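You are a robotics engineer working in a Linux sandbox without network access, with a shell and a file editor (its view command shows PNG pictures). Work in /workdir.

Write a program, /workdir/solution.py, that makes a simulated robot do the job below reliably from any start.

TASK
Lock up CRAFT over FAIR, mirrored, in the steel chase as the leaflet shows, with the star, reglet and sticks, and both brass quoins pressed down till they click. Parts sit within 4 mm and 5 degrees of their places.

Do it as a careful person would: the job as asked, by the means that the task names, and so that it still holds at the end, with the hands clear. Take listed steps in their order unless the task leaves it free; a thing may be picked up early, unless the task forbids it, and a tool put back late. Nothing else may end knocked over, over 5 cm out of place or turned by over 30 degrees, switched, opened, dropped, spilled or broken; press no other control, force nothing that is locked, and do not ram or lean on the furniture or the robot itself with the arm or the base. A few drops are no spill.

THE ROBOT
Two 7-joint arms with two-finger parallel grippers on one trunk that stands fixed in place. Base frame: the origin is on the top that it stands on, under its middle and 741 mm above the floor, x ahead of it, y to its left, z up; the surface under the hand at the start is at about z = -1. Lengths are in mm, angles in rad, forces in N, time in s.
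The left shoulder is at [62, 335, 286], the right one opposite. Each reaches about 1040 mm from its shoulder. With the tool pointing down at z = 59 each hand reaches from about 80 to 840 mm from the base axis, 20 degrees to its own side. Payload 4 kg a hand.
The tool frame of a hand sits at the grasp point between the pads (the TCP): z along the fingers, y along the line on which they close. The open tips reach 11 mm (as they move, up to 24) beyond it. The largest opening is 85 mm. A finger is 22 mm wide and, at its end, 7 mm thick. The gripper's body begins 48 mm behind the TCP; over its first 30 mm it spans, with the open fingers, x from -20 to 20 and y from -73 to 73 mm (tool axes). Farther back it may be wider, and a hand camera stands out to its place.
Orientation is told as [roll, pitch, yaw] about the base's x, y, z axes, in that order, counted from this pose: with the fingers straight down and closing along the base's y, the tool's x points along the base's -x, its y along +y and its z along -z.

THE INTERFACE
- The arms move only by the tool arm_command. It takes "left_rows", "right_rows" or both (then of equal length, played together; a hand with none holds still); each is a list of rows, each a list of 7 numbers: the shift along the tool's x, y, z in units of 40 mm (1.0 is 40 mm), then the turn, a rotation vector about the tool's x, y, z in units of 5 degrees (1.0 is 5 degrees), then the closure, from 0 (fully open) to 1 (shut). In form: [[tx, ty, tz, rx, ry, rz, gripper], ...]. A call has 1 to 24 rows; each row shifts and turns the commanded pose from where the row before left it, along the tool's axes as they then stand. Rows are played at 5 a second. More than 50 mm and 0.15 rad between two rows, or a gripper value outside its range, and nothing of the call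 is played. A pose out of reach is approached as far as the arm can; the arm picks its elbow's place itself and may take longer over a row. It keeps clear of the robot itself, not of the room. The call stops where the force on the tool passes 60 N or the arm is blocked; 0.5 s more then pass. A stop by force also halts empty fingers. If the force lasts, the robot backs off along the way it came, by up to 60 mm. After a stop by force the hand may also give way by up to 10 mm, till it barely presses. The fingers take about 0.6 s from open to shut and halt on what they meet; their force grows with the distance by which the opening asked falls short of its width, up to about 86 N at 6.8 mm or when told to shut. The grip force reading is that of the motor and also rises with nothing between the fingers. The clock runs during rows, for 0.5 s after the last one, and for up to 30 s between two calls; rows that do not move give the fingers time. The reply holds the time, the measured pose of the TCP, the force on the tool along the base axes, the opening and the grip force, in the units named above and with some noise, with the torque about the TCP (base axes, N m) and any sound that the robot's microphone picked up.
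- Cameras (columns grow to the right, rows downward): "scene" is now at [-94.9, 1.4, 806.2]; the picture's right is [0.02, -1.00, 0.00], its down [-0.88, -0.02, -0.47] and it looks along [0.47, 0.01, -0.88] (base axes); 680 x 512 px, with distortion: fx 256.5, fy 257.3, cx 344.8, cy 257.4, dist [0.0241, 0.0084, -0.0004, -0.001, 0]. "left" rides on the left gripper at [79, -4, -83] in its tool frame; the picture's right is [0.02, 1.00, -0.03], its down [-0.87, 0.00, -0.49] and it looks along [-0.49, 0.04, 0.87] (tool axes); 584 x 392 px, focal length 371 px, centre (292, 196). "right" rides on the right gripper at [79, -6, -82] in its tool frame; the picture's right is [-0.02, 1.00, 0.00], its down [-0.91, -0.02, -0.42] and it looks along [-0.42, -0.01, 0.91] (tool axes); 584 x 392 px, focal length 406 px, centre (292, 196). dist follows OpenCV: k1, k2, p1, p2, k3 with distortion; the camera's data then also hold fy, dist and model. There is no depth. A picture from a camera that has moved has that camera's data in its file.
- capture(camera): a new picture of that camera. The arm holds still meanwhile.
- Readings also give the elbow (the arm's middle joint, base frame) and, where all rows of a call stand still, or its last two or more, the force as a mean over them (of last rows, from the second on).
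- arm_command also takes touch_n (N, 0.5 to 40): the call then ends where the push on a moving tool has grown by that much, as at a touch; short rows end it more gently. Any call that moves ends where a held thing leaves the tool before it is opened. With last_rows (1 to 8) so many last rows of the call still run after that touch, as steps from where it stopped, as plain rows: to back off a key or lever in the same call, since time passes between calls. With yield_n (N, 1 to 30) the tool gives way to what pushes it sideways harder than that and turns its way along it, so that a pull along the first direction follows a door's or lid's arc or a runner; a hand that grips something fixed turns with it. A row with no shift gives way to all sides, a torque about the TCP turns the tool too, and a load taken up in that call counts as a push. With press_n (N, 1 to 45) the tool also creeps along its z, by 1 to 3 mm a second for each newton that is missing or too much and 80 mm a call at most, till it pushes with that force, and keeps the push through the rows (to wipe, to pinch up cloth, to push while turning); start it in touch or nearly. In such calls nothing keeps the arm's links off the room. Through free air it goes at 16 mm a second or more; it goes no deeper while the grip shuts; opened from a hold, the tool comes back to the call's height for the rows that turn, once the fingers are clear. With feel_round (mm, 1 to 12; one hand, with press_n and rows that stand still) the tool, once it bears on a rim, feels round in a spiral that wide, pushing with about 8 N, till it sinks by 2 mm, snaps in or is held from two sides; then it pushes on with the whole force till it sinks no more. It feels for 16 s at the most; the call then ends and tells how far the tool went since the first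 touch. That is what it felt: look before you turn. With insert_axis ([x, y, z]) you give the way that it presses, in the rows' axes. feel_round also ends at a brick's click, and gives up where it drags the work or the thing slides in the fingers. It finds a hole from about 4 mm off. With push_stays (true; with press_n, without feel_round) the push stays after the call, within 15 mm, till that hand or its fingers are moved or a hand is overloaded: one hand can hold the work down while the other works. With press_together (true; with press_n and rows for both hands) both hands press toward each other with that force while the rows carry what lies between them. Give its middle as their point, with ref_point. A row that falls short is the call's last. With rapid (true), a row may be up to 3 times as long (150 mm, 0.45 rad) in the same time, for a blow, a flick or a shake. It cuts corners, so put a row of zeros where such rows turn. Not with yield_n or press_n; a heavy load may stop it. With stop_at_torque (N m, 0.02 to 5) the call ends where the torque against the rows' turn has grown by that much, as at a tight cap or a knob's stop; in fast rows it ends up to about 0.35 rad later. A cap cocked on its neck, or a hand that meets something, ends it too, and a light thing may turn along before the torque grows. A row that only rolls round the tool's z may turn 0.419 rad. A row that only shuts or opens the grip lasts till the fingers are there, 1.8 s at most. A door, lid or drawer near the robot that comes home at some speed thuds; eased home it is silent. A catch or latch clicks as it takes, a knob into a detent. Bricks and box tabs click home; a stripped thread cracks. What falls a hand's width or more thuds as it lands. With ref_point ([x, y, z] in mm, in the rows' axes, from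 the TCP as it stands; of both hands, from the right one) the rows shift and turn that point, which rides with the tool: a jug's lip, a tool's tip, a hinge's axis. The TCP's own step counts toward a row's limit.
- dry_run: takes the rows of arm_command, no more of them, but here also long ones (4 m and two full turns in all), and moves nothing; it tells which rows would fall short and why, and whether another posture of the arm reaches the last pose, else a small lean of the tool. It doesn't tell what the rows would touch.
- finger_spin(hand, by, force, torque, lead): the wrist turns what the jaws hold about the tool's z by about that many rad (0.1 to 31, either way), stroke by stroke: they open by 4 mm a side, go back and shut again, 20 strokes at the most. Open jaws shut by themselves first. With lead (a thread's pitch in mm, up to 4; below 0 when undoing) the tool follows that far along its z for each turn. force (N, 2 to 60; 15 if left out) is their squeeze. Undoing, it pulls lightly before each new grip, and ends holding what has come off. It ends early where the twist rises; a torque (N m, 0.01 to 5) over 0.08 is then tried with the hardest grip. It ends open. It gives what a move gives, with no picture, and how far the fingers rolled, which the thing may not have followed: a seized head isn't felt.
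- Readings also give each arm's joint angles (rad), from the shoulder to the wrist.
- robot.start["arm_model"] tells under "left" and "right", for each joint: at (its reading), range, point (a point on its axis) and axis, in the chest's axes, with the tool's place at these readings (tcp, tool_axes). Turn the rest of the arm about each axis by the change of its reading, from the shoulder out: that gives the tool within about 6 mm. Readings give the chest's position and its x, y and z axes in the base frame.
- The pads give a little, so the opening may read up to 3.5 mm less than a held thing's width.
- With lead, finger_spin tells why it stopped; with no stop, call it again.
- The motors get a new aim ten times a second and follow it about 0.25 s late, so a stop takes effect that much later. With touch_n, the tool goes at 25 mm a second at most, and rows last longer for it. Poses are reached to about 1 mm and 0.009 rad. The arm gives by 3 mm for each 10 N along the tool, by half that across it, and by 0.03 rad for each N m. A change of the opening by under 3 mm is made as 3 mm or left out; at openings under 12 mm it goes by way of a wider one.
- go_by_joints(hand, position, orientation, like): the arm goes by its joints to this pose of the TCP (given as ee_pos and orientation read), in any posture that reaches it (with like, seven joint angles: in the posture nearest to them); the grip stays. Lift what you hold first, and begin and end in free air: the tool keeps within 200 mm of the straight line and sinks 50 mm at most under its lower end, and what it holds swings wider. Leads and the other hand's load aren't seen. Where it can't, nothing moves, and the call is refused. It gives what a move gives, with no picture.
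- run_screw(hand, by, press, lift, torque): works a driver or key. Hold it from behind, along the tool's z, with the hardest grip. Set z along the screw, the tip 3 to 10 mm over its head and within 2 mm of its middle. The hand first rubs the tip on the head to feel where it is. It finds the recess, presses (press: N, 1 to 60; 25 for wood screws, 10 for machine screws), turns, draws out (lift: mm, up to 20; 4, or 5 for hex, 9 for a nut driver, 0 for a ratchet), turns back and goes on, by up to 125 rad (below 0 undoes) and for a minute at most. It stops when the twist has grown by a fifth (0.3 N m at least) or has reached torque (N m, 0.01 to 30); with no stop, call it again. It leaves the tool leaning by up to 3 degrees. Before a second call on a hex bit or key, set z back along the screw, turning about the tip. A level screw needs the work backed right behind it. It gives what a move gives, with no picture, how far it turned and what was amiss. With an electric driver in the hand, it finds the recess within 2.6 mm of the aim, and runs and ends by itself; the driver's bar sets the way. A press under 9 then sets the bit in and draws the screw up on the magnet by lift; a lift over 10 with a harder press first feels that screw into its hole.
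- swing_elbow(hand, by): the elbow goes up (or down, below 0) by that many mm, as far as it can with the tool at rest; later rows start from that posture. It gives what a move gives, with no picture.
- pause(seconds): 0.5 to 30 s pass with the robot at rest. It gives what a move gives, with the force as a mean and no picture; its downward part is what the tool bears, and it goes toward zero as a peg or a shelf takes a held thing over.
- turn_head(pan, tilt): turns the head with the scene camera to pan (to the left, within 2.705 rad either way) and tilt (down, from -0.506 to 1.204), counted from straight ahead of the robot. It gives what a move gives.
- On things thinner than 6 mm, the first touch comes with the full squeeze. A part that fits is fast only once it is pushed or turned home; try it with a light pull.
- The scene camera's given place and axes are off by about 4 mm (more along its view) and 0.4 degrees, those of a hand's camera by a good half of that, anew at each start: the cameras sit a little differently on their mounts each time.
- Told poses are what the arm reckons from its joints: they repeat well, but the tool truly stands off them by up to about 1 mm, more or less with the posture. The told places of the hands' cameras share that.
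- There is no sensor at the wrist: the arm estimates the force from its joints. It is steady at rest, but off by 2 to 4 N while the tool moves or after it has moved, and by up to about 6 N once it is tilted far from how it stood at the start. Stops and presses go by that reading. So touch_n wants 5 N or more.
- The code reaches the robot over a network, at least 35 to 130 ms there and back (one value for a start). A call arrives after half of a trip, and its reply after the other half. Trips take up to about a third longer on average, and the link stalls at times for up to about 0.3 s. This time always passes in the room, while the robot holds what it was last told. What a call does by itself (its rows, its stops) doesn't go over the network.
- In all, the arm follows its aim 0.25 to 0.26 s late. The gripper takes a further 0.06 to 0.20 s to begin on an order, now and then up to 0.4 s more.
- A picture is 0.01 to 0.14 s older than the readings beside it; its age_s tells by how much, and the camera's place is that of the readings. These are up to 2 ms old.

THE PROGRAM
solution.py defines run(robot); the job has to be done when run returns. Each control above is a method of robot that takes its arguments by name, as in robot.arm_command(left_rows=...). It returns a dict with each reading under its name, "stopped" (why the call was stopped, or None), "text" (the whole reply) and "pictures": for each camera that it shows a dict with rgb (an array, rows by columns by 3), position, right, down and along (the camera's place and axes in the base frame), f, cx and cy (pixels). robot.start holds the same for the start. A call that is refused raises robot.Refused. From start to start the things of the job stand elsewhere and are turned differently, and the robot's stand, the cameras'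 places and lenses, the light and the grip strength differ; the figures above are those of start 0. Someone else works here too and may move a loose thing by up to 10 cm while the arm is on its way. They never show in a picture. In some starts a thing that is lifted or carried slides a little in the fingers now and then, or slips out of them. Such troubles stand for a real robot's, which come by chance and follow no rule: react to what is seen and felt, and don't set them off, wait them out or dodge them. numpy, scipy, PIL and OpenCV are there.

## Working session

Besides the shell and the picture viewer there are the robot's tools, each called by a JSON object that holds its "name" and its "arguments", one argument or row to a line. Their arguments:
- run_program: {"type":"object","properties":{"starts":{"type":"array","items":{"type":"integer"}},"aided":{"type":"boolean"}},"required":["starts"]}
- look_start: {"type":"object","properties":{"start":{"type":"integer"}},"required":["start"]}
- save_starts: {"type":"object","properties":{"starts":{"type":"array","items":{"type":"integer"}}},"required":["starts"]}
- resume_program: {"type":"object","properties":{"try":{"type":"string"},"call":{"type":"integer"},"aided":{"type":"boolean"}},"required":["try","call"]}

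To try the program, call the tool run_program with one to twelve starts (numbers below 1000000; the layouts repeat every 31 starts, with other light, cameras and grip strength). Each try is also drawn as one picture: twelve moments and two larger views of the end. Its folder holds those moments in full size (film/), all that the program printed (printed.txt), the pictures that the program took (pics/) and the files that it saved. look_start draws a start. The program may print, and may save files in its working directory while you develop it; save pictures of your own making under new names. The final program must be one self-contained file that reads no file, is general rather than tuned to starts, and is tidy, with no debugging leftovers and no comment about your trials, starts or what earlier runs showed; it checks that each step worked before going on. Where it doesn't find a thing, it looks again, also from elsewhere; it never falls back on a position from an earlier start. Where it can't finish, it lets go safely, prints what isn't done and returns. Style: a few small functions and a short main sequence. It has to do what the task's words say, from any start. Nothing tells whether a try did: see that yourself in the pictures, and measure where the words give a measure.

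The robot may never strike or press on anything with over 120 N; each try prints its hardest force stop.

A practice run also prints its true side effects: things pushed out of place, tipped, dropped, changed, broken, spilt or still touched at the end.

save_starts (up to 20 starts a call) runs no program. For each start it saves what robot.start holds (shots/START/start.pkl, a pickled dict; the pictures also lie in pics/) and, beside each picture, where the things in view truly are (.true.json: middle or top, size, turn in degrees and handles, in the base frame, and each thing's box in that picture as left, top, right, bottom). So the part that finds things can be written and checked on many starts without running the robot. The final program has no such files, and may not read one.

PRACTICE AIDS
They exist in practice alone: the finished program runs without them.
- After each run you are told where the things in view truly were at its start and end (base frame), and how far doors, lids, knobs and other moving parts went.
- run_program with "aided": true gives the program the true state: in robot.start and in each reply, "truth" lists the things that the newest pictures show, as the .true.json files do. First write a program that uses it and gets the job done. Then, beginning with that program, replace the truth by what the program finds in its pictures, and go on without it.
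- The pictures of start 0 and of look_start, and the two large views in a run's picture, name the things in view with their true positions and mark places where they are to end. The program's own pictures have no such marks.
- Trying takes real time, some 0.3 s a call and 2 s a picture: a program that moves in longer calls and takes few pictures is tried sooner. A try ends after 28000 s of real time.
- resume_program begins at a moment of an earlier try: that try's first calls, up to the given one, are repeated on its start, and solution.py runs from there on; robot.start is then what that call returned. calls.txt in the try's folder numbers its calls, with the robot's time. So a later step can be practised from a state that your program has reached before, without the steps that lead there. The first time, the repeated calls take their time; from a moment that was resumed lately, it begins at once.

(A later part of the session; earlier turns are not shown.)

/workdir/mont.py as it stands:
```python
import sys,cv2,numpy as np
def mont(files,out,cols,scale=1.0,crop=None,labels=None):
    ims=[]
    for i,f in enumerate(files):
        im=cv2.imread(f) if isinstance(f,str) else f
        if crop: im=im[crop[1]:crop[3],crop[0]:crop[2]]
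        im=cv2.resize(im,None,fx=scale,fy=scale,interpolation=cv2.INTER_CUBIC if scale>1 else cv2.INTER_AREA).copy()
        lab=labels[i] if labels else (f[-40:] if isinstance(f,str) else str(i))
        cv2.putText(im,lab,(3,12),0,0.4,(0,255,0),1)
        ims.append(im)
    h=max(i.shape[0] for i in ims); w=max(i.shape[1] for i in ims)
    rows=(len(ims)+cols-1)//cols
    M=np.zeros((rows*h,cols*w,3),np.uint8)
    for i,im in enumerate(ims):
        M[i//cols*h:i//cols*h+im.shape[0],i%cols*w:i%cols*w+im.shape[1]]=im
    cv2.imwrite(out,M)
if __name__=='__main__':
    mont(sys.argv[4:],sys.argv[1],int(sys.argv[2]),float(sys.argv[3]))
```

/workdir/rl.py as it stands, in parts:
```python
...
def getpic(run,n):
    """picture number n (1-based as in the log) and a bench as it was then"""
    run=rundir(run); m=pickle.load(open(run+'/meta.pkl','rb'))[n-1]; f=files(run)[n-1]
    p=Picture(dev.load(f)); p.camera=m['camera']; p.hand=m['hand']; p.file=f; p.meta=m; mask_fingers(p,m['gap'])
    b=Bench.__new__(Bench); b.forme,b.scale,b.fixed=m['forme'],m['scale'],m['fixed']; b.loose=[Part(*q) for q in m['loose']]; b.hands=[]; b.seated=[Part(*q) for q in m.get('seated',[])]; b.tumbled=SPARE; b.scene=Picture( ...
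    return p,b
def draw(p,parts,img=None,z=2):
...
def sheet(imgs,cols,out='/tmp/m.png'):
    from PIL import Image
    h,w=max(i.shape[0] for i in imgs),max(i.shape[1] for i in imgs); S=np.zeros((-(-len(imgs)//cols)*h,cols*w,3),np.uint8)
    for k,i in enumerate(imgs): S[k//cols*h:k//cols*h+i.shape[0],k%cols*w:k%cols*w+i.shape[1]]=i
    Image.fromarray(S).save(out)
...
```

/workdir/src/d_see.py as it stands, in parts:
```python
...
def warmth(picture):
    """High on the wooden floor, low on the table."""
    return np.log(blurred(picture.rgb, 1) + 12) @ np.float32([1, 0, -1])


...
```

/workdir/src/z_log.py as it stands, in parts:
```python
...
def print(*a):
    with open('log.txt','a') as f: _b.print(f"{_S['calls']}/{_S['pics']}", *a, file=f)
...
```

```bash
cd /workdir && cat src/i_job.py src/z_log.py; cat build.sh ed.py rl.py
```

```text
# ---------------------------------------------------------------- the job

@dataclass
class Place:
    """Where a part belongs in the forme, how high the fingertips are as it is let go, and its
    way there: steps of x, y and z off that pose and of the dip of its leading end."""
    kind: str
    x: float
    y: float
    yaw: float
    tips: float
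    way: list


def line_of_type(kinds, y, tips):
    """Each block slides up against the head or the reglet, then left against its neighbour."""
    ends = np.cumsum([WIDTHS[kind] for kind in kinds])
    way = [(9, -5, 0, 0), (9, 1.3, 0, 0), (-1.3, 1.3, 0, 0)]
    return [Place(kind, end - WIDTHS[kind] / 2, y, 0, tips, way) for kind, end in zip(kinds, ends)]


# A stick slides in over the rim, packs the type and backs off. Sticks and quoins dip one end
# into their slot, find its wall with that end and level out.
PLACES = [*line_of_type("CRAFT"[::-1], -20, WALL + 1.5),
          Place("reglet", 72.2, -44, 0, FLOOR + 9,
                [(8, -24, 0, 0), (-2.5, -24, 0, 0), (-1.2, -24, 0, 0)]),
          *line_of_type(["star", *"FAIR"[::-1]], -68, FLOOR + 19),
          Place("short stick", 148.9, -44.4, -90, FLOOR + 23,
                [(8, -7, 2.5, 0), (-1.5, -7, 2.5, 0), (3, -7, 2.5, 0), (3, -7, .5, 6),
                 (3, 2, .5, 6), (3, 1, 0, 0)]),
          Place("long stick", 78.4, -94, 0, FLOOR + 23,
                [(8, -7, 2.5, 0), (8, 1.5, 2.5, 0), (8, -2.1, 2.5, 0), (8, -2.1, .5, 4),
                 (-2, -2.1, .5, 4), (.4, -2.1, .5, 4), (.4, -2.1, 0, 0)]),
          Place("short quoin", 165.7, -44.8, 90, WALL + 2,
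                [(0, 5, 5, 12), (0, -3.5, 5, 12), (0, -2.2, 0, 0)]),
          Place("long quoin", 72.6, -110.1, 0, WALL + 2,
                [(5, 0, 4, 8), (-3.5, 0, 4, 8), (-2.5, 0, 0, 0)])]


def over(bench, place, x, y, height, dip=0):
    """The frame of a part off its place, with its middle at a height."""
    return bench.in_forme(place.x, place.y, 0) @ frame([x, y, height, place.yaw, 0, -dip])


def plan_for(bench, part, place):
    """The next moves that bring a part nearer to its place, or None."""
    plan = (plan_direct(bench, part, over(bench, place, *place.way[0][:2], HOVER))
            or plan_relay(bench, part, UPRIGHT) or plan_handover(bench, part)
            or plan_relay(bench, part, ON_SIDE))
    print('  plan', plan and [(g.hand.name, g.pose.round().tolist(), round(float(g.width), 1), g.pose_for(t).round().tolist()) for g, t in plan]) #DEV
    return plan


def locate(bench, place):
    """Finds the part for a place and measures it from close by, as the hand comes for it."""
    for turn in (0, 80, -80, 160):
        bench.search([place.kind])
        parts = [part for part in bench.loose if part.kind == place.kind]
        if not parts:
            break
        part = min(parts, key=lambda part: (not part.sure, length(part.pose[:3] - bench.middle())))
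        plan, bench.last_seen = plan_for(bench, part, place), part.pose[:3]
        hand, yaw = (plan[0][0].hand, plan[0][0].pose[3] + turn) if plan else (None, None)
        picture = bench.look(part.pose[:3], 190 + .7 * SIZES[part.kind][0], hand, yaw, insist=False)
        bench.loose.remove(part)
        for seen in bench.take_stock(picture):
            if seen.kind == part.kind and seen.sure and length((seen.pose - part.pose)[:2]) < 30:
                return seen
    bench.loose = [replace(part, sure=False) for part in bench.loose]
    raise Trouble(f"no {place.kind} is found")


def fetch(bench, place):
    """Takes the part for a place, turns it upright if need be, and holds it over that place."""
    for _ in range(5):
        plan = plan_for(bench, locate(bench, place), place)
        if not plan:
            raise Trouble(f"the {place.kind} cannot be reached")
        grip, target = plan[0]
        take(bench, grip)
        grip.hand.capture() #DEV
        for taker, spot in plan[1:]:
            carry_to(bench, grip, target)
            take(bench, taker)
            taker.hand.capture() #DEV
            let_go(grip.hand, 10)
            bench.park(grip.hand)
            grip, target = taker, spot
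        if target[2, 3] > HOVER - 1:
            carry_to(bench, grip, target)
            return grip
        lay_down(bench, grip, target)
    raise Trouble(f"the {place.kind} does not come to lie handily")


def set_in(bench, grip, place):
    """Lowers a held part beside its place, slides it home and lets go."""
    hand = grip.hand
    picture = hand.capture()
    held = Part(place.kind, pose_of(picture.hand @ np.linalg.inv(grip.hold)), bench.scale)
    again = Patch(picture, held.pose[:3], .6).refine(held, bench.scale) #DEV
    print('   held', pose_of(np.linalg.inv(frame(held.pose)) @ frame(again.pose))[[0, 1, 3]], round(again.scale / bench.scale, 3), round(again.score)) #DEV
    picture.paint(picture.hidden, held.corners(3))
    if not bench.follow_chase(picture, 1.5):
        bench.view_chase(hand)
        bench.go(hand, grip.pose_for(over(bench, place, *place.way[0][:2], HOVER)))
    height = place.tips * bench.scale + tip(grip.width) - grip.hold[2, 3]
    first, *others = [grip.pose_for(over(bench, place, x, y, height + z, dip))
                      for x, y, z, dip in place.way]
    ok = hand.move(raised(first, 20), first, step=4, touch_n=8)
    print('   down', ok, (hand.measured() - first)[2].round(1), bench.forme[:3, :3].T @ hand.reading("wrist_force")) #DEV
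    if hand.measured()[2] > first[2] + 3.5:
        raise Trouble(f"the {place.kind} does not go down")
    for pose in others:
        ok = hand.move(pose, step=3, touch_n=16)
        print('   slide', ok, bench.forme[:3, :3].T @ hand.reading("wrist_force"), bench.forme[:3, :3].T @ (hand.measured() - pose)[:3]) #DEV
    if hand.measured()[2] > others[-1][2] + 3.5:
        raise Trouble(f"the {place.kind} does not go in")
    let_go(hand, 3)


def push_reglet(bench, hand, place):
    """Pushes the reglet against the first line with the sides of both fingers."""
    hand.opening = 70
    ways = [hand.unwound([pose_of(bench.in_forme(place.x, y, FLOOR)
                                  @ frame([0, -11, tip(70) + 2.5, yaw])) for y in (-76, -47, -52)])
            for yaw in (90, -90)]
    start, end, back = min(ways, key=lambda way: effort(hand, way)[0])
    bench.go(hand, raised(start, 35))
    if not hand.move(start, step=5, touch_n=7):
        raise Trouble("the fingers do not get behind the reglet")
    hand.move(end, step=3, touch_n=9)
    hand.follow([back, raised(back, 45)])


def press(bench, hand, place):
    """Feels with the shut fingers that a stick is down, or presses a quoin till it clicks."""
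    quoin = place.kind in QUOINS
    top = over(bench, place, *place.way[-1][:2], (WALL + 6 * quoin) * bench.scale)
    outward = 0 if quoin else -5.5 * np.sign(place.yaw + 1)
    home = np.r_[carry(top, [0, outward, tip(0)]), hand.aim[3:]]
    hand.set_opening(0)
    hand.move(raised(home, 24), raised(home, -4), step=2.5, touch_n=6)
    print('   touch', (hand.measured()[2] - home[2]).round(1), hand.reading("wrist_force"), hand.clicks) #DEV
    for force in (20, 32, 45):
        if quoin and not hand.clicks and hand.measured()[2] < home[2] + 10:
            hand.move(*[hand.aim] * 6, press_n=force)
            hand.trust_reading(1)
            print('   press', (hand.measured()[2] - home[2]).round(1), hand.reading("wrist_force"), hand.clicks) #DEV
    proud = hand.measured()[2] - home[2]
    hand.follow([raised(home, 45)])
    if proud > 2.5 or quoin and not hand.clicks:
        raise Trouble(f"the {place.kind} is not home")


def check(bench, hand, place):
    """Looks whether a part sits in its place."""
    picture = bench.view_chase(hand)
    due = bench.in_forme(place.x, place.y, FLOOR + SIZES[place.kind][2] / 2, place.yaw)
    part = Part(place.kind, pose_of(due), bench.scale, sure=True)
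    seen = Patch(picture, due[:3, 3], .6).refine(part, bench.scale)
    print('   CHECK', place.kind, pose_of(np.linalg.inv(due) @ frame(seen.pose))[[0, 1, 3]], round(seen.score)) #DEV
    bench.seated.append(part)


def recover(bench):
    """Frees the hands after a failed step; what is still held goes back on the table."""
    for hand in sorted(bench.hands, key=Hand.holds):
        with suppress(Trouble):
            if hand.holds():
                put_aside(bench, hand.grip)
        with suppress(Trouble):
            if hand.grip:
                hand.capture() #DEV
                bench.last_seen, bench.tumbled = hand.aim[:3] * (1, 1, 0), (hand.grip.part.kind,)
                let_go(hand, 8)
                bench.look(bench.last_seen, 300) #DEV
            elif hand.aim[2] < 130:
                hand.move(withdrawn(hand.aim, 50), step=15)
            bench.park(hand)


def persist(bench, step, *arguments):
    """Does a step; after a failure it frees the hands and tries in another way."""
    for bench.whim in range(6):
        try:
            return step(bench, *arguments)
        except (Trouble, bench.robot.Refused) as trouble:
            print('TROUBLE', trouble) #DEV
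            recover(bench)
            reason = str(trouble)
    raise Trouble(reason)


def lock_in(bench, place):
    print(place.kind, bench.whim, max(h.reply['clock'] for h in bench.hands)) #DEV
    for hand in bench.hands:
        hand.clicks = 0
        if hand.contorted():
            bench.park(hand)
    grip = fetch(bench, place)
    set_in(bench, grip, place)
    if place.kind == "reglet":
        push_reglet(bench, grip.hand, place)
    elif place.kind not in WIDTHS:
        press(bench, grip.hand, place)
    check(bench, grip.hand, place)
    bench.tumbled = SPARE


def clear_view(bench):
    """Takes both arms up and out to their sides."""
    for hand in bench.hands:
        hand.move(np.r_[hand.aim[:2], 400, hand.aim[3:]])
    for hand in bench.hands:
        hand.move(np.r_[400, 380 * hand.side, 400, hand.aim[3:]])
        hand.straighten()


def run(robot):
    bench = Bench(robot)
    try:
        clear_view(bench)
        persist(bench, find_fixtures)
        for hand in bench.hands:
            persist(bench, calibrate, hand)
        bench.search([place.kind for place in PLACES])
        for place in PLACES:
            persist(bench, lock_in, place)
    except (Trouble, robot.Refused) as trouble:
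        missing = ", ".join(place.kind for place in PLACES[len(bench.seated):])
        print(f"Not done, since {trouble}. Not in place: {missing}.")
    recover(bench)


import builtins as _b, pickle as _p, time as _t, traceback as _tb
np.set_printoptions(suppress=True, precision=2, linewidth=200)
_S = dict(calls=0, pics=0, meta=[], bench=None, t0=_t.time())
def print(*a):
    with open('log.txt','a') as f: _b.print(f"{_S['calls']}/{_S['pics']}", *a, file=f)
_KNOWN = ('clock','ee_pos','orientation','wrist_force','mean force','torque','finger_gap','grip_force','joint angles','elbow','joints allow','chest ','head pan')
class _Spy:
    def __init__(s, robot): s._r = robot; s.start = robot.start; s.Refused = robot.Refused
    def __getattr__(s, name):
        def call(**k):
            r = getattr(s._r, name)(**k); _S['calls'] += 1
            odd = [l[:150] for l in r['text'].split('\n') if not any(w in l.split(':')[0] for w in _KNOWN) and 'as much as was asked' not in l]
            if odd and name not in ('dry_run', 'capture'): print('   !', odd)
            for h in ('left','right'):
                q = r.get(h+'_joint angles')
                if q is not None and (abs(q[2]) > 1) != _S.get(h, False): _S[h] = abs(q[2]) > 1; print('   posture', h, q, r[h+'_ee_pos'])
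            return r
        return call
_cap, _init, _run = Hand.capture, Bench.__init__, run
def _capture(self):
    p = _cap(self); b = _S['bench']; _S['pics'] += 1
    _S['meta'].append(dict(name=self.name, camera=p.camera, hand=p.hand, gap=float(self.reading('finger_gap')), call=_S['calls'], forme=b.forme, scale=b.scale, fixed=b.fixed,
        seated=[(q.kind, q.pose, q.scale) for q in b.seated], loose=[(q.kind, q.pose, q.scale, q.score, q.sure) for q in b.loose], grip=self.grip and (self.grip.part.kind, self.grip.hold), cal=[(h.shift, h.mount_error) for h in b.hands]))
    _p.dump(_S['meta'], open('meta.pkl', 'wb'))
    return p
def _binit(self, robot): _S['bench'] = self; _init(self, robot)
Hand.capture, Bench.__init__ = _capture, _binit
def run(robot):
    try: _run(_Spy(robot))
    except Exception: print('CRASH', _tb.format_exc())
    print('END', round(_t.time() - _S['t0']), round(_t.process_time()))
cd /workdir; cat src/[a-i]_*.py src/z_log.py > solution.py; python3 -c "import solution"
def sub(f,a,b):
    f=f if '/' in f else 'src/'+f
    s=open(f).read(); assert s.count(a)==1,(f,a,s.count(a)); open(f,'w').write(s.replace(a,b))
import glob, pickle, os, sys, time
import dev
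from mont import mont
for _f in sorted(glob.glob('/workdir/src/[a-i]_*.py')): exec(compile(open(_f).read(),_f,'exec'))
np.set_printoptions(suppress=True, precision=2, linewidth=200)
def mask_fingers(picture,gap):
    y, z = gap / 2, -tip(gap)
    pad = [(y, z), (y + 7, z), (y + 14, z + 7), (y + 14, z + 45), (y, z + 45)]
    links = [(y, z + 40), (y + 34, z + 38), (70, 62), (10, 62)]
    for side, (outline, half) in itertools.product((-1, 1), ((pad, 11), (links, 17))):
        corners = [(x, side * y, z) for y, z in outline for x in (-half, half)]
        picture.paint(picture.hidden, carry(picture.hand, corners), border=7)
def rundir(r): return glob.glob(f'/workdir/runs/*{r}')[-1] if '/' not in r else r
def files(run): return [f for f in sorted(glob.glob(run+'/pics/*.png'),key=lambda f:int(os.path.basename(f).split('_')[0])) if 'scene' not in f and '/000_' not in f]
def getpic(run,n):
    """picture number n (1-based as in the log) and a bench as it was then"""
    run=rundir(run); m=pickle.load(open(run+'/meta.pkl','rb'))[n-1]; f=files(run)[n-1]
    p=Picture(dev.load(f)); p.camera=m['camera']; p.hand=m['hand']; p.file=f; p.meta=m; mask_fingers(p,m['gap'])
    b=Bench.__new__(Bench); b.forme,b.scale,b.fixed=m['forme'],m['scale'],m['fixed']; b.loose=[Part(*q) for q in m['loose']]; b.hands=[]; b.seated=[Part(*q) for q in m.get('seated',[])]; b.tumbled=SPARE; b.scene=Picture(dev.load(sorted(glob.glob(run+'/pics/*scene.png'))[-1]))
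    return p,b
def draw(p,parts,img=None,z=2):
    img=cv2.resize(np.uint8(np.clip(p.rgb,0,255)),None,fx=z,fy=z,interpolation=cv2.INTER_CUBIC) if img is None else img
    for q in parts:
        at=frame(q.pose)*[q.scale,q.scale,q.scale,1]; _,pieces,face=shape(q.kind)
        P=lambda x:np.int32(((p.project(carry(at,x))+.5)*z-.5)*16)
        for pc in pieces: cv2.polylines(img,[cv2.convexHull(P(pc))],True,(0,255,0) if q.sure else (0,160,255),1,cv2.LINE_AA,4)
        for l in face[1:]: cv2.polylines(img,[P(x) for x in l],True,(0,255,255),1,cv2.LINE_AA,4)
        u=np.int32(p.project(q.pose[:3])*z); cv2.putText(img,f'{q.kind} {q.score:.0f}',(int(u[0])+20,int(u[1])-30),0,.55,(255,0,255),2)
    return img
def sheet(imgs,cols,out='/tmp/m.png'):
    from PIL import Image
    h,w=max(i.shape[0] for i in imgs),max(i.shape[1] for i in imgs); S=np.zeros((-(-len(imgs)//cols)*h,cols*w,3),np.uint8)
    for k,i in enumerate(imgs): S[k//cols*h:k//cols*h+i.shape[0],k%cols*w:k%cols*w+i.shape[1]]=i
    Image.fromarray(S).save(out)
if __name__=='__main__':
    imgs=[]; z=float(sys.argv[2])
    for a in sys.argv[3:]:
        r,ns=a.split(':')
        for n in ns.split(','):
            p,b=getpic(r,int(n)); i=draw(p,[],z=z); cv2.putText(i,f'{r}:{n}',(4,16),0,.55,(0,255,0),2); imgs.append(i)
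    sheet(imgs,int(sys.argv[1]))
```

```bash
cd /workdir && ls runs | tail -20; grep -v posture runs/017_start36/log.txt | tail -80 | cut -c1-260
```

```text
005_start0
006_start0
007_start10
007_start4
008_start16
008_start2
008_start20
008_start28
008_start5
008_start7
009_start5
010_start5
011_start33
011_start36
011_start38
011_start41
017_start221
017_start224
017_start227
017_start36
173/31   plan [('left', [157.0, -116.0, 34.0, 116.0, 0.0, 0.0], 43.9, [369.0, -18.0, 76.0, 94.0, 0.0, 0.0])]
177/32    saw [('C', [157, -114, 296, 0, 0], 315, True, 274)]
178/32   plan [('left', [157.0, -114.0, 34.0, 116.0, 0.0, 0.0], 43.9, [369.0, -18.0, 76.0, 94.0, 0.0, 0.0])]
182/32    gap 43.9 43.9 26.8 [-1.5 -0.4 -0.2] [0.72 0.01 0.13]
187/34    held [ 0.06 -0.6  -0.5 ] 1.014 254
187/34    chase [-1.45  0.36  0.02] 0.71
188/34    down True 0.1 [ 2.18 -0.45 -0.2 ]
189/34    slide True [ 1.26 -3.69 -2.5 ] [ 0.64 -0.11  0.18]
190/34    slide True [ 4.97 -2.14 -2.  ] [ 0.71 -0.23  0.38]
195/35    chase [ 0.49 -0.57  0.03] 0.55
195/35    CHECK C [-1.02 -0.59  0.  ] 275
195/35 reglet 0 309.7
198/35    STRAIGHTEN left [-1.74  0.47 -1.58  1.66  0.47  1.5  -0.55]
201/35   plan [('right', [252.0, 323.0, 33.0, 270.0, 0.0, 0.0], 8.8, [318.0, 42.0, 77.0, 274.0, 0.0, 0.0])]
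205/36    saw [('reglet', [251, 323, 90, 0, 0], 246, True, 0)]
206/36   plan [('right', [251.0, 323.0, 33.0, 270.0, 0.0, 0.0], 8.8, [318.0, 42.0, 77.0, 274.0, 0.0, 0.0])]
210/36    gap 8.8 8.8 33.3 [0.  1.7 0.6] [-0.36 -0.27 -0.2 ]
214/37    ! ['stopped in row 12 (right hand): the held thing left the tool; the commanded pose is now the measured one']
214/37 TROUBLE the reglet has left the fingers
223/39 reglet 1 356.2
223/39   search [159. 137.   0.]
227/40    saw []
227/40   search [ 249. -163.    0.]
230/41    saw []
230/41   search [399. 257.   0.]
233/42    saw []
233/42   search [ 429. -283.    0.]
235/42    STRAIGHTEN left [-1.6   0.82 -1.93  1.66  0.77  1.77 -0.95]
240/43    saw [('short stick', [284, -296, 112, 0, 0], 100, True, 24)]
240/43   search [159. 437.   0.]
245/44    saw []
245/44   search [489.  77.   0.]
249/45    saw []
249/45   search [   9. -133.    0.]
252/46    saw []
252/46   search [549. 467.   0.]
256/47    saw []
256/47   search [ 699. -283.    0.]
261/48    saw []
261/48   search [879.  77.   0.]
261/48   search [ 219. -493.    0.]
264/49    saw []
264/49   search [849. 227.   0.]
269/50    saw []
269/50   search [279. 617.   0.]
273/51    saw []
273/51   search [-21. 197.   0.]
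279/52    saw []
279/52   search [879. -73.   0.]
279/52   search [ 909. -133.    0.]
283/53    saw [('reglet', [1255, -317, 14, 90, 0], 49, False, 46)]
283/53   search [819. -13.   0.]
283/53   search [789. 257.   0.]
288/54    saw []
288/54   search [789.  77.   0.]
288/54   search [-51. 437.   0.]
292/55    saw []
292/55   search [   9. -433.    0.]
298/56    saw []
298/56   search [ 789. -133.    0.]
298/56   plan None
298/56 TROUBLE a place cannot be looked at
300/56 reglet 2 546.3
300/56   search [1029. -283.    0.]
303/57    saw [('reglet', [1133, -401, 76, 90, 0], 248, False, 246), ('reglet', [1297, -437, 96, 0, 0], 287, False, 272), ('reglet', [1236, -386, 130, 90, 0], 251, False, 243), ('reglet', [1194, -514, 166, 90, 0], 162, True, 123), ('reglet', [1002, 172, 125, 9
303/57   plan None
306/58    saw [('reglet', [1231, -340, -2, 90, 0], 301, False, 290), ('reglet', [1283, -416, 42, 90, 0], 184, True, 171), ('star', [1242, -494, 100, 0, 0], 139, True, 114)]
306/58   plan None
306/58 TROUBLE a place cannot be looked at
310/58 reglet 3 592.4
310/58   plan None
310/58 TROUBLE a place cannot be looked at
310/58 reglet 4 592.4
310/58   plan None
310/58 TROUBLE a place cannot be looked at
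310/58 reglet 5 592.4
310/58   plan None
310/58 TROUBLE a place cannot be looked at
310/58 Not done, since a place cannot be looked at. Not in place: reglet, star, R, I, A, F, short stick, long stick, short quoin, long quoin.
310/58 END 558 112
```

```bash
cd /workdir && cat mkset.py pix.py tr.py t19.py bm.py; ls runs/017_start36 runs/017_start36/film
```

```text
from rl import *
import vis
from multiprocessing import Pool
LAY=pickle.load(open('tmp/layouts.pkl','rb'))
QY=pickle.load(open('tmp/qyaw.pkl','rb'))
def entries():
    out=[]
    for d in sorted(glob.glob('shots/*'),key=lambda d:int(d[6:])):
        s=int(d[6:]); L=LAY[s%31]; st=dev.start(s)
        for h in('left','right'):
            cam=Picture(st['pictures'][h]).camera; H=np.eye(4); H[:3,:3]=Rotation.from_euler('xyz',st[h+'_orientation']).as_matrix(); H[:3,3]=st[h+'_ee_pos']
            up=frame([0,0,-L['z']]); out.append(dict(file=f'{d}/pics/000_{h}.png',start=s,camera=up@cam,hand=up@H,gap=85,forme=L['forme'],scale=L['k'],fixed=L['fixed'],truth=L['parts'],cal=False))
    for run in vis.RUNS:
        for p in vis.runpics(run):
            L=LAY[p.start%31]; out.append(dict(file=p.file,start=p.start,camera=p.camera,hand=p.hand,gap=85,forme=L['forme'],scale=L['k'],fixed=L['fixed'],truth=L['parts'],cal=False))
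    for run in sorted(glob.glob('runs/*')):
        if not os.path.exists(run+'/meta.pkl') or 'resum' in run: continue
        s=int(run.split('start')[-1]); L=LAY[s%31]; left=list(L['parts'])
        seated=[]; checks={}; log=open(run+'/log.txt').read()
        import re
        for n,kind,x,y,sc in re.findall(r'/(\d+) +CHECK ([a-zA-Z ]+) \[ *(\S+) +(\S+) +.*\] (-?\d+)',log): checks[int(n)]=kind
        for n,(m,f) in enumerate(zip(pickle.load(open(run+'/meta.pkl','rb')),files(run)),1):
            if n in checks:
                last=PLACES.index(seated[-1]) if seated else -1
                seated=seated+[pl for pl in PLACES[last+1:] if pl.kind==checks[n]][:1]
                if not(s==33 and n>80): out.append(dict(file=f,start=s,camera=m['camera'],hand=m['hand'],gap=85,forme=m['forme'],scale=L['k'],fixed=m['fixed'],truth=[],cal=True,seated=[(q.kind,q.x,q.y,q.yaw) for q in seated]))
            if m['grip']:
                c=(m['hand']@np.linalg.inv(m['grip'][1]))[:2,3]; left=[q for q in left if not (length(q['xy']-c)<15)]
            elif m['gap']>80: out.append(dict(file=f,start=s,camera=m['camera'],hand=m['hand'],gap=85,forme=m['forme'],scale=L['k'],fixed=m['fixed'],truth=left+[dict(kind=k,xy=p[:2],yaw=p[3],tilt=0,k=z) for k,p,z,_,_ in m['loose'] if k in SIZES and abs(p[4:]).sum()<1 and abs(p[2]-resting_height(k,UPRIGHT)*m['scale']-.5)<.01],cal=True))
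    return out
def load(e,bare=False):
    p=Picture(dev.load(e['file'])); p.camera=e['camera'].copy(); p.hand=e['hand']; mask_fingers(p,85)
    b=Bench.__new__(Bench); b.forme,b.scale,b.fixed=e['forme'],e['scale'],e['fixed']; b.seated=[]
    if 'seated' in e or bare: b.forme=frame([0,0,-1e6])
    b.hide_fixtures(p); return p
def work(e):
    p=load(e); parts=[]
    for t in e['truth']:
        kind=t['kind']; k=t['k'] if kind in SPARE else e['scale']
        if t['tilt']==0: opts=[(t['yaw'],UPRIGHT)]
        elif 'quoin' in kind: opts=[(QY[e['start']%31,kind],ON_SIDE)] if (e['start']%31,kind) in QY else [(t['yaw']+a,ON_SIDE) for a in(0,90,180,270)]
        elif t['tilt']==180: opts=[(t['yaw'],(180,0))]
        else: opts=[(t['yaw']+a,ON_SIDE if t['h']>39 else ON_END) for a in(0,90,180,270)]
        if t['tilt']==0 and 'quoin' in kind: opts.append((t['yaw']+90,UPRIGHT))
        poses=[np.array([*t['xy'],resting_height(kind,r)*k,y,*r]) for y,r in opts]
        for q in poses: q[:2]=carry(frame(q),-bounds(kind).mean(0)*k)[:2]
        if not p.shows(poses[0][None,:3])[0] or length(poses[0][:3]-p.camera[:3,3])>600: continue
        P=Patch(p,poses[0][:3],.6); c=[P.slide(kind,q,k,12) for q in poses]; i=np.argmax([x.score for x in c]); q=c[i]
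        if not in_clear_view(p,q): continue
        parts.append(dict(kind=kind,pose=q.pose,k=k,score=q.score,off=(q.pose-poses[i])[:2]))
    if 'seated' in e:
        x,y,_,yaw=pose_of(e['forme'])[:4]; k=e['scale']; fit,share=fit_chase([p],np.r_[x,y,yaw,k,np.zeros(6)],np.r_[3,3,1.5,np.zeros(7)],(8,5,3,2)); e['forme']=frame([*fit[:2],0,fit[2]])
        for kind,x,y,yaw in e['seated']*int(share>.5):
            dx,dy={'short stick':(2.5,0),'long stick':(1,-2)}.get(kind,(.3,-.3))
            q=Part(kind,pose_of(e['forme']@frame([x*k+dx,y*k+dy,(FLOOR+SIZES[kind][2]/2)*k,yaw])),k)
            parts.append(dict(kind=kind,pose=q.pose,k=k,score=100,off=np.zeros(2)))
    e['parts']=parts; return e
if __name__=='__main__':
    cv2.setNumThreads(1)
    with Pool(2) as pool: E=pool.map(work,entries(),8)
    pickle.dump(E,open('tmp/set.pkl','wb')); P=[p for e in E for p in e['parts']]
    print(len(E),len(P),np.percentile([length(p['off']) for p in P],[50,90,97,99]),np.percentile([p['score'] for p in P],[1,3,10,50]))
from mkset import *
CL=['table','wood','ink','red','brown','brass']
def labels(p,e):
    lab=np.full(p.hidden.shape,255,np.uint8); P=lambda x:np.int32(p.project(x)*16); k=np.ones((3,3)); inside='seated' in e
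    parts=[Part(q['kind'],q['pose'],q['k']) for q in e['parts']]
    if len(e['truth'])==17 and not e['cal']: lab[:]=7
    for q in parts: p.paint(lab,q.corners(16),0) if not inside else 0
    p.paint(lab,carry(e['forme'],np.insert(FLANGE,2,4,1)*e['scale']),6)
    for t in e['truth']: p.paint(lab,carry(frame([*t['xy'],15,t['yaw']]),CUBE*(max(70,SIZES[t['kind']][0]*1.35),70,50)),255) if not any(length(q.pose[:2]-t['xy'])<10 for q in parts) else 0
    if inside:
        for q in parts: p.paint(lab,q.corners(2),255)
    taken=np.zeros_like(lab)
    for q in sorted(parts,key=lambda q:q.kind not in WIDTHS):
        at=frame(q.pose)*[q.scale,q.scale,q.scale,1]; mats,pieces,face=shape(q.kind); m=np.zeros((2,*lab.shape),np.uint8)
        for pc in pieces: cv2.fillConvexPoly(m[0],cv2.convexHull(P(carry(at,pc[pc[:,2]>7] if inside else pc))),1,shift=4)
        for l in face: cv2.fillPoly(m[1],[P(carry(at,x)) for x in l],1,shift=4)
        if (p.camera[:3,3]-at[:3,3])@at[:3,2]<0: m[1]&=~m[0]
        m[0]&=~m[1]
        if not inside:
            lab[(cv2.dilate(m[0]|m[1],k,iterations=2+int(4*p.per_mm()))>0)&(lab==0)]=8; lab[cv2.dilate(m[0]|m[1],k,iterations=1)>0]=255
        elif q.kind in WIDTHS: p.paint(taken,q.corners(.5),1)
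        else: m&=~taken
        for mm,mat in zip(m,mats): lab[cv2.erode(mm,k,iterations=1+inside)>0]=CL.index(mat.replace('star','red'))
    lab[p.hidden>0]=255; return lab
def work(e):
    p=load(e,True); lab=labels(p,e); F=features(p); rng=np.random.default_rng(0); out=[]
    for c in range(9):
        f=F[lab==c]
        if len(f): f=f[rng.permutation(len(f))[:int(len(f)**.5*[3,4,4,4,4,4,1,1,6][c])]]; out.append(np.c_[f,np.full(len(f),c*(c<6)),np.full(len(f),e['start']+1000*('seated' in e))])
    return np.float32(np.vstack(out))
if __name__=='__main__':
    E=[e for e in pickle.load(open('tmp/set.pkl','rb')) if e['parts'] and min(q['score'] for q in e['parts'])>25]; cv2.setNumThreads(1)
    with Pool(2) as pool: X=np.vstack(pool.map(work,E,8))
    np.save('tmp/X.npy',X); print(X.shape,np.bincount(X[:,-2].astype(int)))
import numpy as np,sys
X=np.load('tmp/X.npy'); y=X[:,-2].astype(int); st=X[:,-1].astype(int)
w=1/np.bincount(st)[st]**.75; w*=1/np.bincount(y,w)[y]**.6; w/=w.sum()
def train(F,y,w,H,iters=5000,seed=0,wd=2e-5):
    rng=np.random.default_rng(seed); mu=F.mean(0); C=np.linalg.cholesky(np.linalg.inv(np.cov(F.T)+1e-3*np.eye(F.shape[1]))); Z=np.float32((F-mu)@C)
    P=[rng.normal(0,.4,(F.shape[1],H)),np.zeros(H),rng.normal(0,.3,(H,6)),np.zeros(6)]; m=[0*p for p in P]; v=[0*p for p in P]
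    I=rng.choice(len(y),(iters,512),p=w/w.sum())
    for t,i in enumerate(I):
        h=np.tanh(Z[i]@P[0]+P[1]); o=h@P[2]+P[3]; p=np.exp(o-o.max(1,keepdims=True)); p/=p.sum(1,keepdims=True)
        pt=p[np.arange(512),y[i]].copy(); p[np.arange(512),y[i]]-=1; p*=(pt/(pt+.01))[:,None]/512; d=p@P[2].T*(1-h*h)
        for k,g in enumerate([Z[i].T@d+wd*P[0],d.sum(0),h.T@p+wd*P[2],p.sum(0)]):
            m[k]=.9*m[k]+.1*g; v[k]=.995*v[k]+.005*g*g; P[k]-=.03*(1-t/iters)*m[k]/(np.sqrt(v[k]/(1-.995**(t+1)))+1e-8)
    A=C@P[0]; return A,P[1]-mu@A,P[2],P[3]
def prob(P,F):
    o=np.tanh(F@P[0]+P[1])@P[2]+P[3]; p=np.exp(o-o.max(1,keepdims=True)); return p/p.sum(1,keepdims=True)
if __name__=='__main__':
  F=X[:,:-2]; H=int(sys.argv[1]); best=None; w=w*np.where(st>=1000,float(sys.argv[2]),1)
  for seed in range(4):
    P=train(F,y,w,H,14000,seed,1e-4); P=[np.round(p,2) if i<2 else np.round(p,1) for i,p in enumerate(P)]; p=prob(P,F); ok=p.argmax(1)==y; L=np.average(-np.log(p[np.arange(len(p)),y]+.01),weights=w)
    print('loss %.3f'%L,*[[round(float(np.average(ok[(y==c)&m],weights=w[(y==c)&m])),3) for c in range(6)] for m in(st<1000,st>=1000)])
    if not best or L<best[0]: best=L,P
  P=best[1]; rows=lambda W,b,k:',\n'.join('    '+str(tuple(np.round(r*k).astype(int).tolist())) for r in np.c_[b,W.T])
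  open('src/d_q_net.py','w').write(f"""# A small net that tells the material of a pixel from its features; rows begin with their bias.
MATERIALS = ("ground", "wood", "ink", "red", "brown", "brass")
FIRST_LAYER = np.float32([
{rows(P[0],P[1],100)}]) / 100
SECOND_LAYER = np.float32([
{rows(P[2],P[3],10)}]) / 10


""")
from rl import *
imgs=[]
COL=np.float32([[200,200,200],[255,200,100],[0,0,0],[255,0,0],[100,50,20],[0,200,0]])
for a in sys.argv[1:]:
    r,ns=a.split(':')
    for n in ns.split(','):
        p,b=getpic(r,int(n)); b.tumbled=SPARE; b.loose=[]; b.take_stock(p)
        imgs+=[draw(p,[],z=1),draw(p,b.loose,z=1),np.uint8(materials(p)@COL*(1-.4*p.hidden[...,None]))]
sheet(imgs,3)
import os; os.environ['OPENBLAS_NUM_THREADS']='1'
from mkset import *
import rl, json
E=[e for e in pickle.load(open('tmp/set.pkl','rb')) if e['parts'] and 'seated' not in e]
SYM={'star':90,'I':180,'O':180,'S':180}
def sym(k): return SYM.get(k,360 if k in WIDTHS else 180)
def ident(picture, point, choices, scale):
    rough, patch = [], Patch(picture, point, 1.8)
    for kind, rest in choices:
        yaws, slack = (range(0, 180, 5), 32) if SIZES[kind][0] > 80 else (range(0, 360, 12), 14)
        poses = grid(*zip(point[:2]), [resting_height(kind, rest) * scale], yaws, *zip(rest))
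        rough += [best_of(*(patch.slide(kind, pose, scale, slack) for pose in half)) for half in np.split(poses, 2)]
    patch = Patch(picture, point, .6)
    return [patch.refine(part, scale) for part in sorted(rough, key=lambda part: -part.score)[:22]]
def work(a):
    i,tune=a; rl.TUNE=tune; e=E[i]; p=load(e); out=[]; rng=np.random.default_rng(i)
    for j in rng.permutation(len(e['parts']))[:2]:
        t=e['parts'][j]
        if t['score']<25: continue
        fine=ident(p,np.r_[t['pose'][:2]+rng.normal(0,4,2),10],guises(SPARE),e['scale'])
        def right(q):
            per=360 if ('quoin' in t['kind'] and t['pose'][4]) else sym(t['kind'])
            if t['kind'] in SPARE: return q.kind in SPARE
            return q.kind==t['kind'] and abs(q.pose[4]-t['pose'][4])<1 and abs(wrap(q.pose[3]-t['pose'][3],per))<15
        g=[q for q in fine if right(q)]; b=[q for q in fine if not right(q) and q.overlaps(Part(t['kind'],t['pose'],t['k']))]
        g=best_of(*g) if g else None; b=best_of(*b) if b else None
        out.append(dict(G=g and (g.kind,g.pose,g.scale,g.score,True),B=b and (b.kind,b.pose,b.scale,b.score),i=i,j=int(j),kind=t['kind'],rest=t['pose'][4:],h=p.camera[2,3],cal=e['cal'],g=g.score if g else 0,b=b.score if b else 0,bk=b and (b.kind,b.pose[4:].tolist()),rank=min([n for n,q in enumerate(fine) if right(q)],default=99),
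            dyaw=wrap(g.pose[3]-t['pose'][3],sym(t['kind'])) if g else 99,off=(g.pose[:2]-t['pose'][:2]+t['off']) if g else np.array([9,9]),ds=g.scale/t['k'] if g else 0))
    return out
def bench(tune,step=4,show=True):
    with Pool(2) as pool: R=sum(pool.map(work,[(i,tune) for i in range(0,len(E),step)],4),[])
    m=np.array([(r['g']-r['b'])/max(r['g'],r['b'],1) for r in R]); need=np.array([r['kind'] not in SPARE for r in R])
    c=[r for r in R if r['cal'] and r['g'] and r['kind'] not in SPARE]
    print(tune,len(R),'wrong',(m<0).sum(),'(needed',((m<0)&need).sum(),') margins',np.percentile(m,[3,10,25,50]).round(3),'off',np.percentile([length(r['off']) for r in c],[50,90,98]),'rank',np.percentile([r['rank'] for r in R],[90,99,100]),'yaw',np.percentile([abs(r['dyaw']) for r in c],[50,90,98]),flush=True)
    if show:
        for r,x in zip(R,m):
            if x<.02: print('  ',r['i'],r['j'],r['kind'],r['rest'],round(r['h']),round(r['g']),round(r['b']),r['bk'],r['rank'])
    return R
if __name__=='__main__':
    cv2.setNumThreads(1); base={}
    for a in sys.argv[2:]:
        t=time.time(); R=bench({**base,**eval(f'dict({a})')},int(sys.argv[1]),len(sys.argv)==3); print(round(time.time()-t))
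    pickle.dump(R,open('tmp/R.pkl','wb'))
runs/017_start36:
calls.txt
film
film.png
log.txt
meta.pkl
pics
printed.txt
solution.py

runs/017_start36/film:
00_0s.png
01_36s.png
02_61s.png
03_90s.png
04_119s.png
05_157s.png
06_197s.png
07_248s.png
08_316s.png
09_396s.png
10_492s.png
11_592s.png
```

```bash
cd /workdir && python3 rl.py 2 1.5 017_start36:37,38,39,35; for r in runs/011_* runs/017_*; do echo $r; grep -h "left the tool\|TROUBLE" $r/log.txt | head -8| cut -c1-200; done; sed -n 205,218p runs/017_start36/calls.txt | cut -c1-200
```

```text
runs/011_start33
101/20 TROUBLE no T is found
218/41 TROUBLE no C is found
286/56 TROUBLE no C is found
333/68 TROUBLE no C is found
426/87 TROUBLE no R is found
460/95 TROUBLE no R is found
530/111 TROUBLE no R is found
557/116 TROUBLE no A is found
runs/011_start36
267/46 TROUBLE no R is found
274/48 TROUBLE no R is found
462/77    ! ['stopped in row 4 (left hand): the held thing left the tool; the commanded pose is now the measured one']
462/77 TROUBLE the short quoin has left the fingers
486/83 TROUBLE the short quoin does not go down
519/91 TROUBLE no short quoin is found
535/93    ! ['stopped in row 11 (left hand): the held thing left the tool; the commanded pose is now the measured one']
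535/93 TROUBLE the long quoin has left the fingers
runs/011_start38
354/60 TROUBLE no R is found
362/61 TROUBLE the R cannot be reached
367/62 TROUBLE no R is found
420/71 TROUBLE no F is found
427/73 TROUBLE no F is found
434/75 TROUBLE no F is found
500/84 TROUBLE no short quoin is found
607/95 TROUBLE no long quoin is found
runs/011_start41
357/66 TROUBLE no I is found
364/68 TROUBLE no I is found
499/89 TROUBLE the short quoin cannot be reached
499/89 TROUBLE the short quoin cannot be reached
499/89 TROUBLE the short quoin cannot be reached
runs/017_start221
173/35 TROUBLE the T is not between the fingers
188/36 TROUBLE the T is not between the fingers
208/38 TROUBLE the T is not between the fingers
223/39 TROUBLE the T is not between the fingers
238/40 TROUBLE the T is not between the fingers
254/41 TROUBLE the T is not between the fingers
runs/017_start224
runs/017_start227
255/47    ! ['stopped in row 4 (left hand): the held thing left the tool; the commanded pose is now the measured one']
255/47 TROUBLE the R has left the fingers
678/119 TROUBLE no long quoin is found
852/156 TROUBLE no long quoin is found
882/159 TROUBLE the long quoin is not between the fingers
1038/190 TROUBLE no long quoin is found
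1138/210 TROUBLE the long quoin is not between the fingers
runs/017_start36
214/37    ! ['stopped in row 12 (right hand): the held thing left the tool; the commanded pose is now the measured one']
214/37 TROUBLE the reglet has left the fingers
298/56 TROUBLE a place cannot be looked at
306/58 TROUBLE a place cannot be looked at
310/58 TROUBLE a place cannot be looked at
310/58 TROUBLE a place cannot be looked at
310/58 TROUBLE a place cannot be looked at
205 331.7 s capture
206 333.1 s dry_run
207 333.2 s dry_run
208 335.9 s arm_command
209 338.4 s arm_command
210 339.8 s arm_command
211 339.9 s capture
212 341.2 s arm_command
213 341.3 s dry_run
214 344.2 s arm_command
215 344.3 s capture
216 345.5 s arm_command
217 347.0 s arm_command
218 347.1 s dry_run
```

View /tmp/m.png

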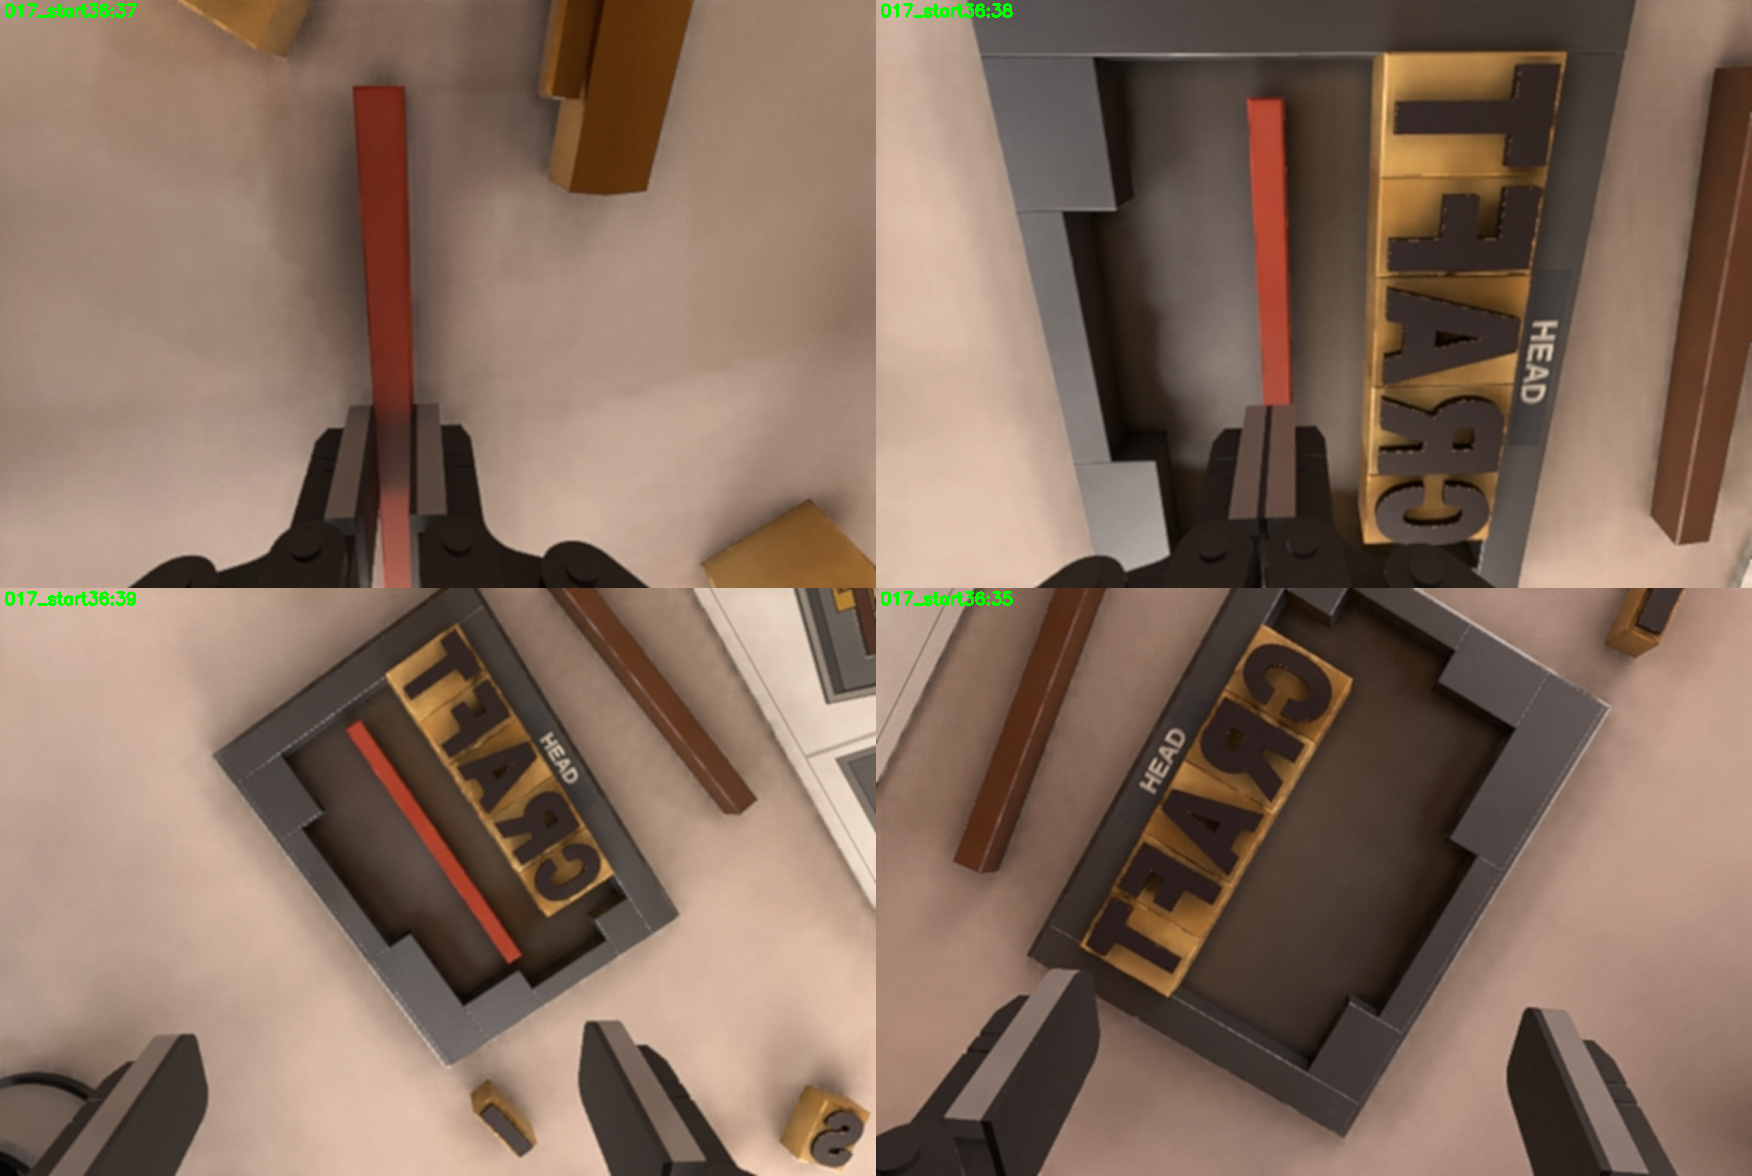

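```bash
cd /workdir && cat > t20.py <<'E'
from rl import *
imgs=[]
for r,ns in (('017_start36',(53,57,58)),):
    for n in ns:
        p,b=getpic(r,n); w=warmth(p); print(np.percentile(w,[5,25,50,75,95])); imgs+=[draw(p,[],z=1)]
for r in ('017_start36','017_start221','017_start227'):
    p,b=getpic(r,20); s=b.scene; w=warmth(s); i=draw(s,[],z=1); i[w>=.55]=i[w>=.55]//2+np.uint8([0,0,100]); imgs.append(i)
sheet(imgs,3)
E
python3 t20.py
```

```text
[0.2  0.22 0.23 0.26 1.88]
[0.21 0.22 0.24 0.26 1.16]
[0.23 0.25 0.56 1.63 2.07]
```

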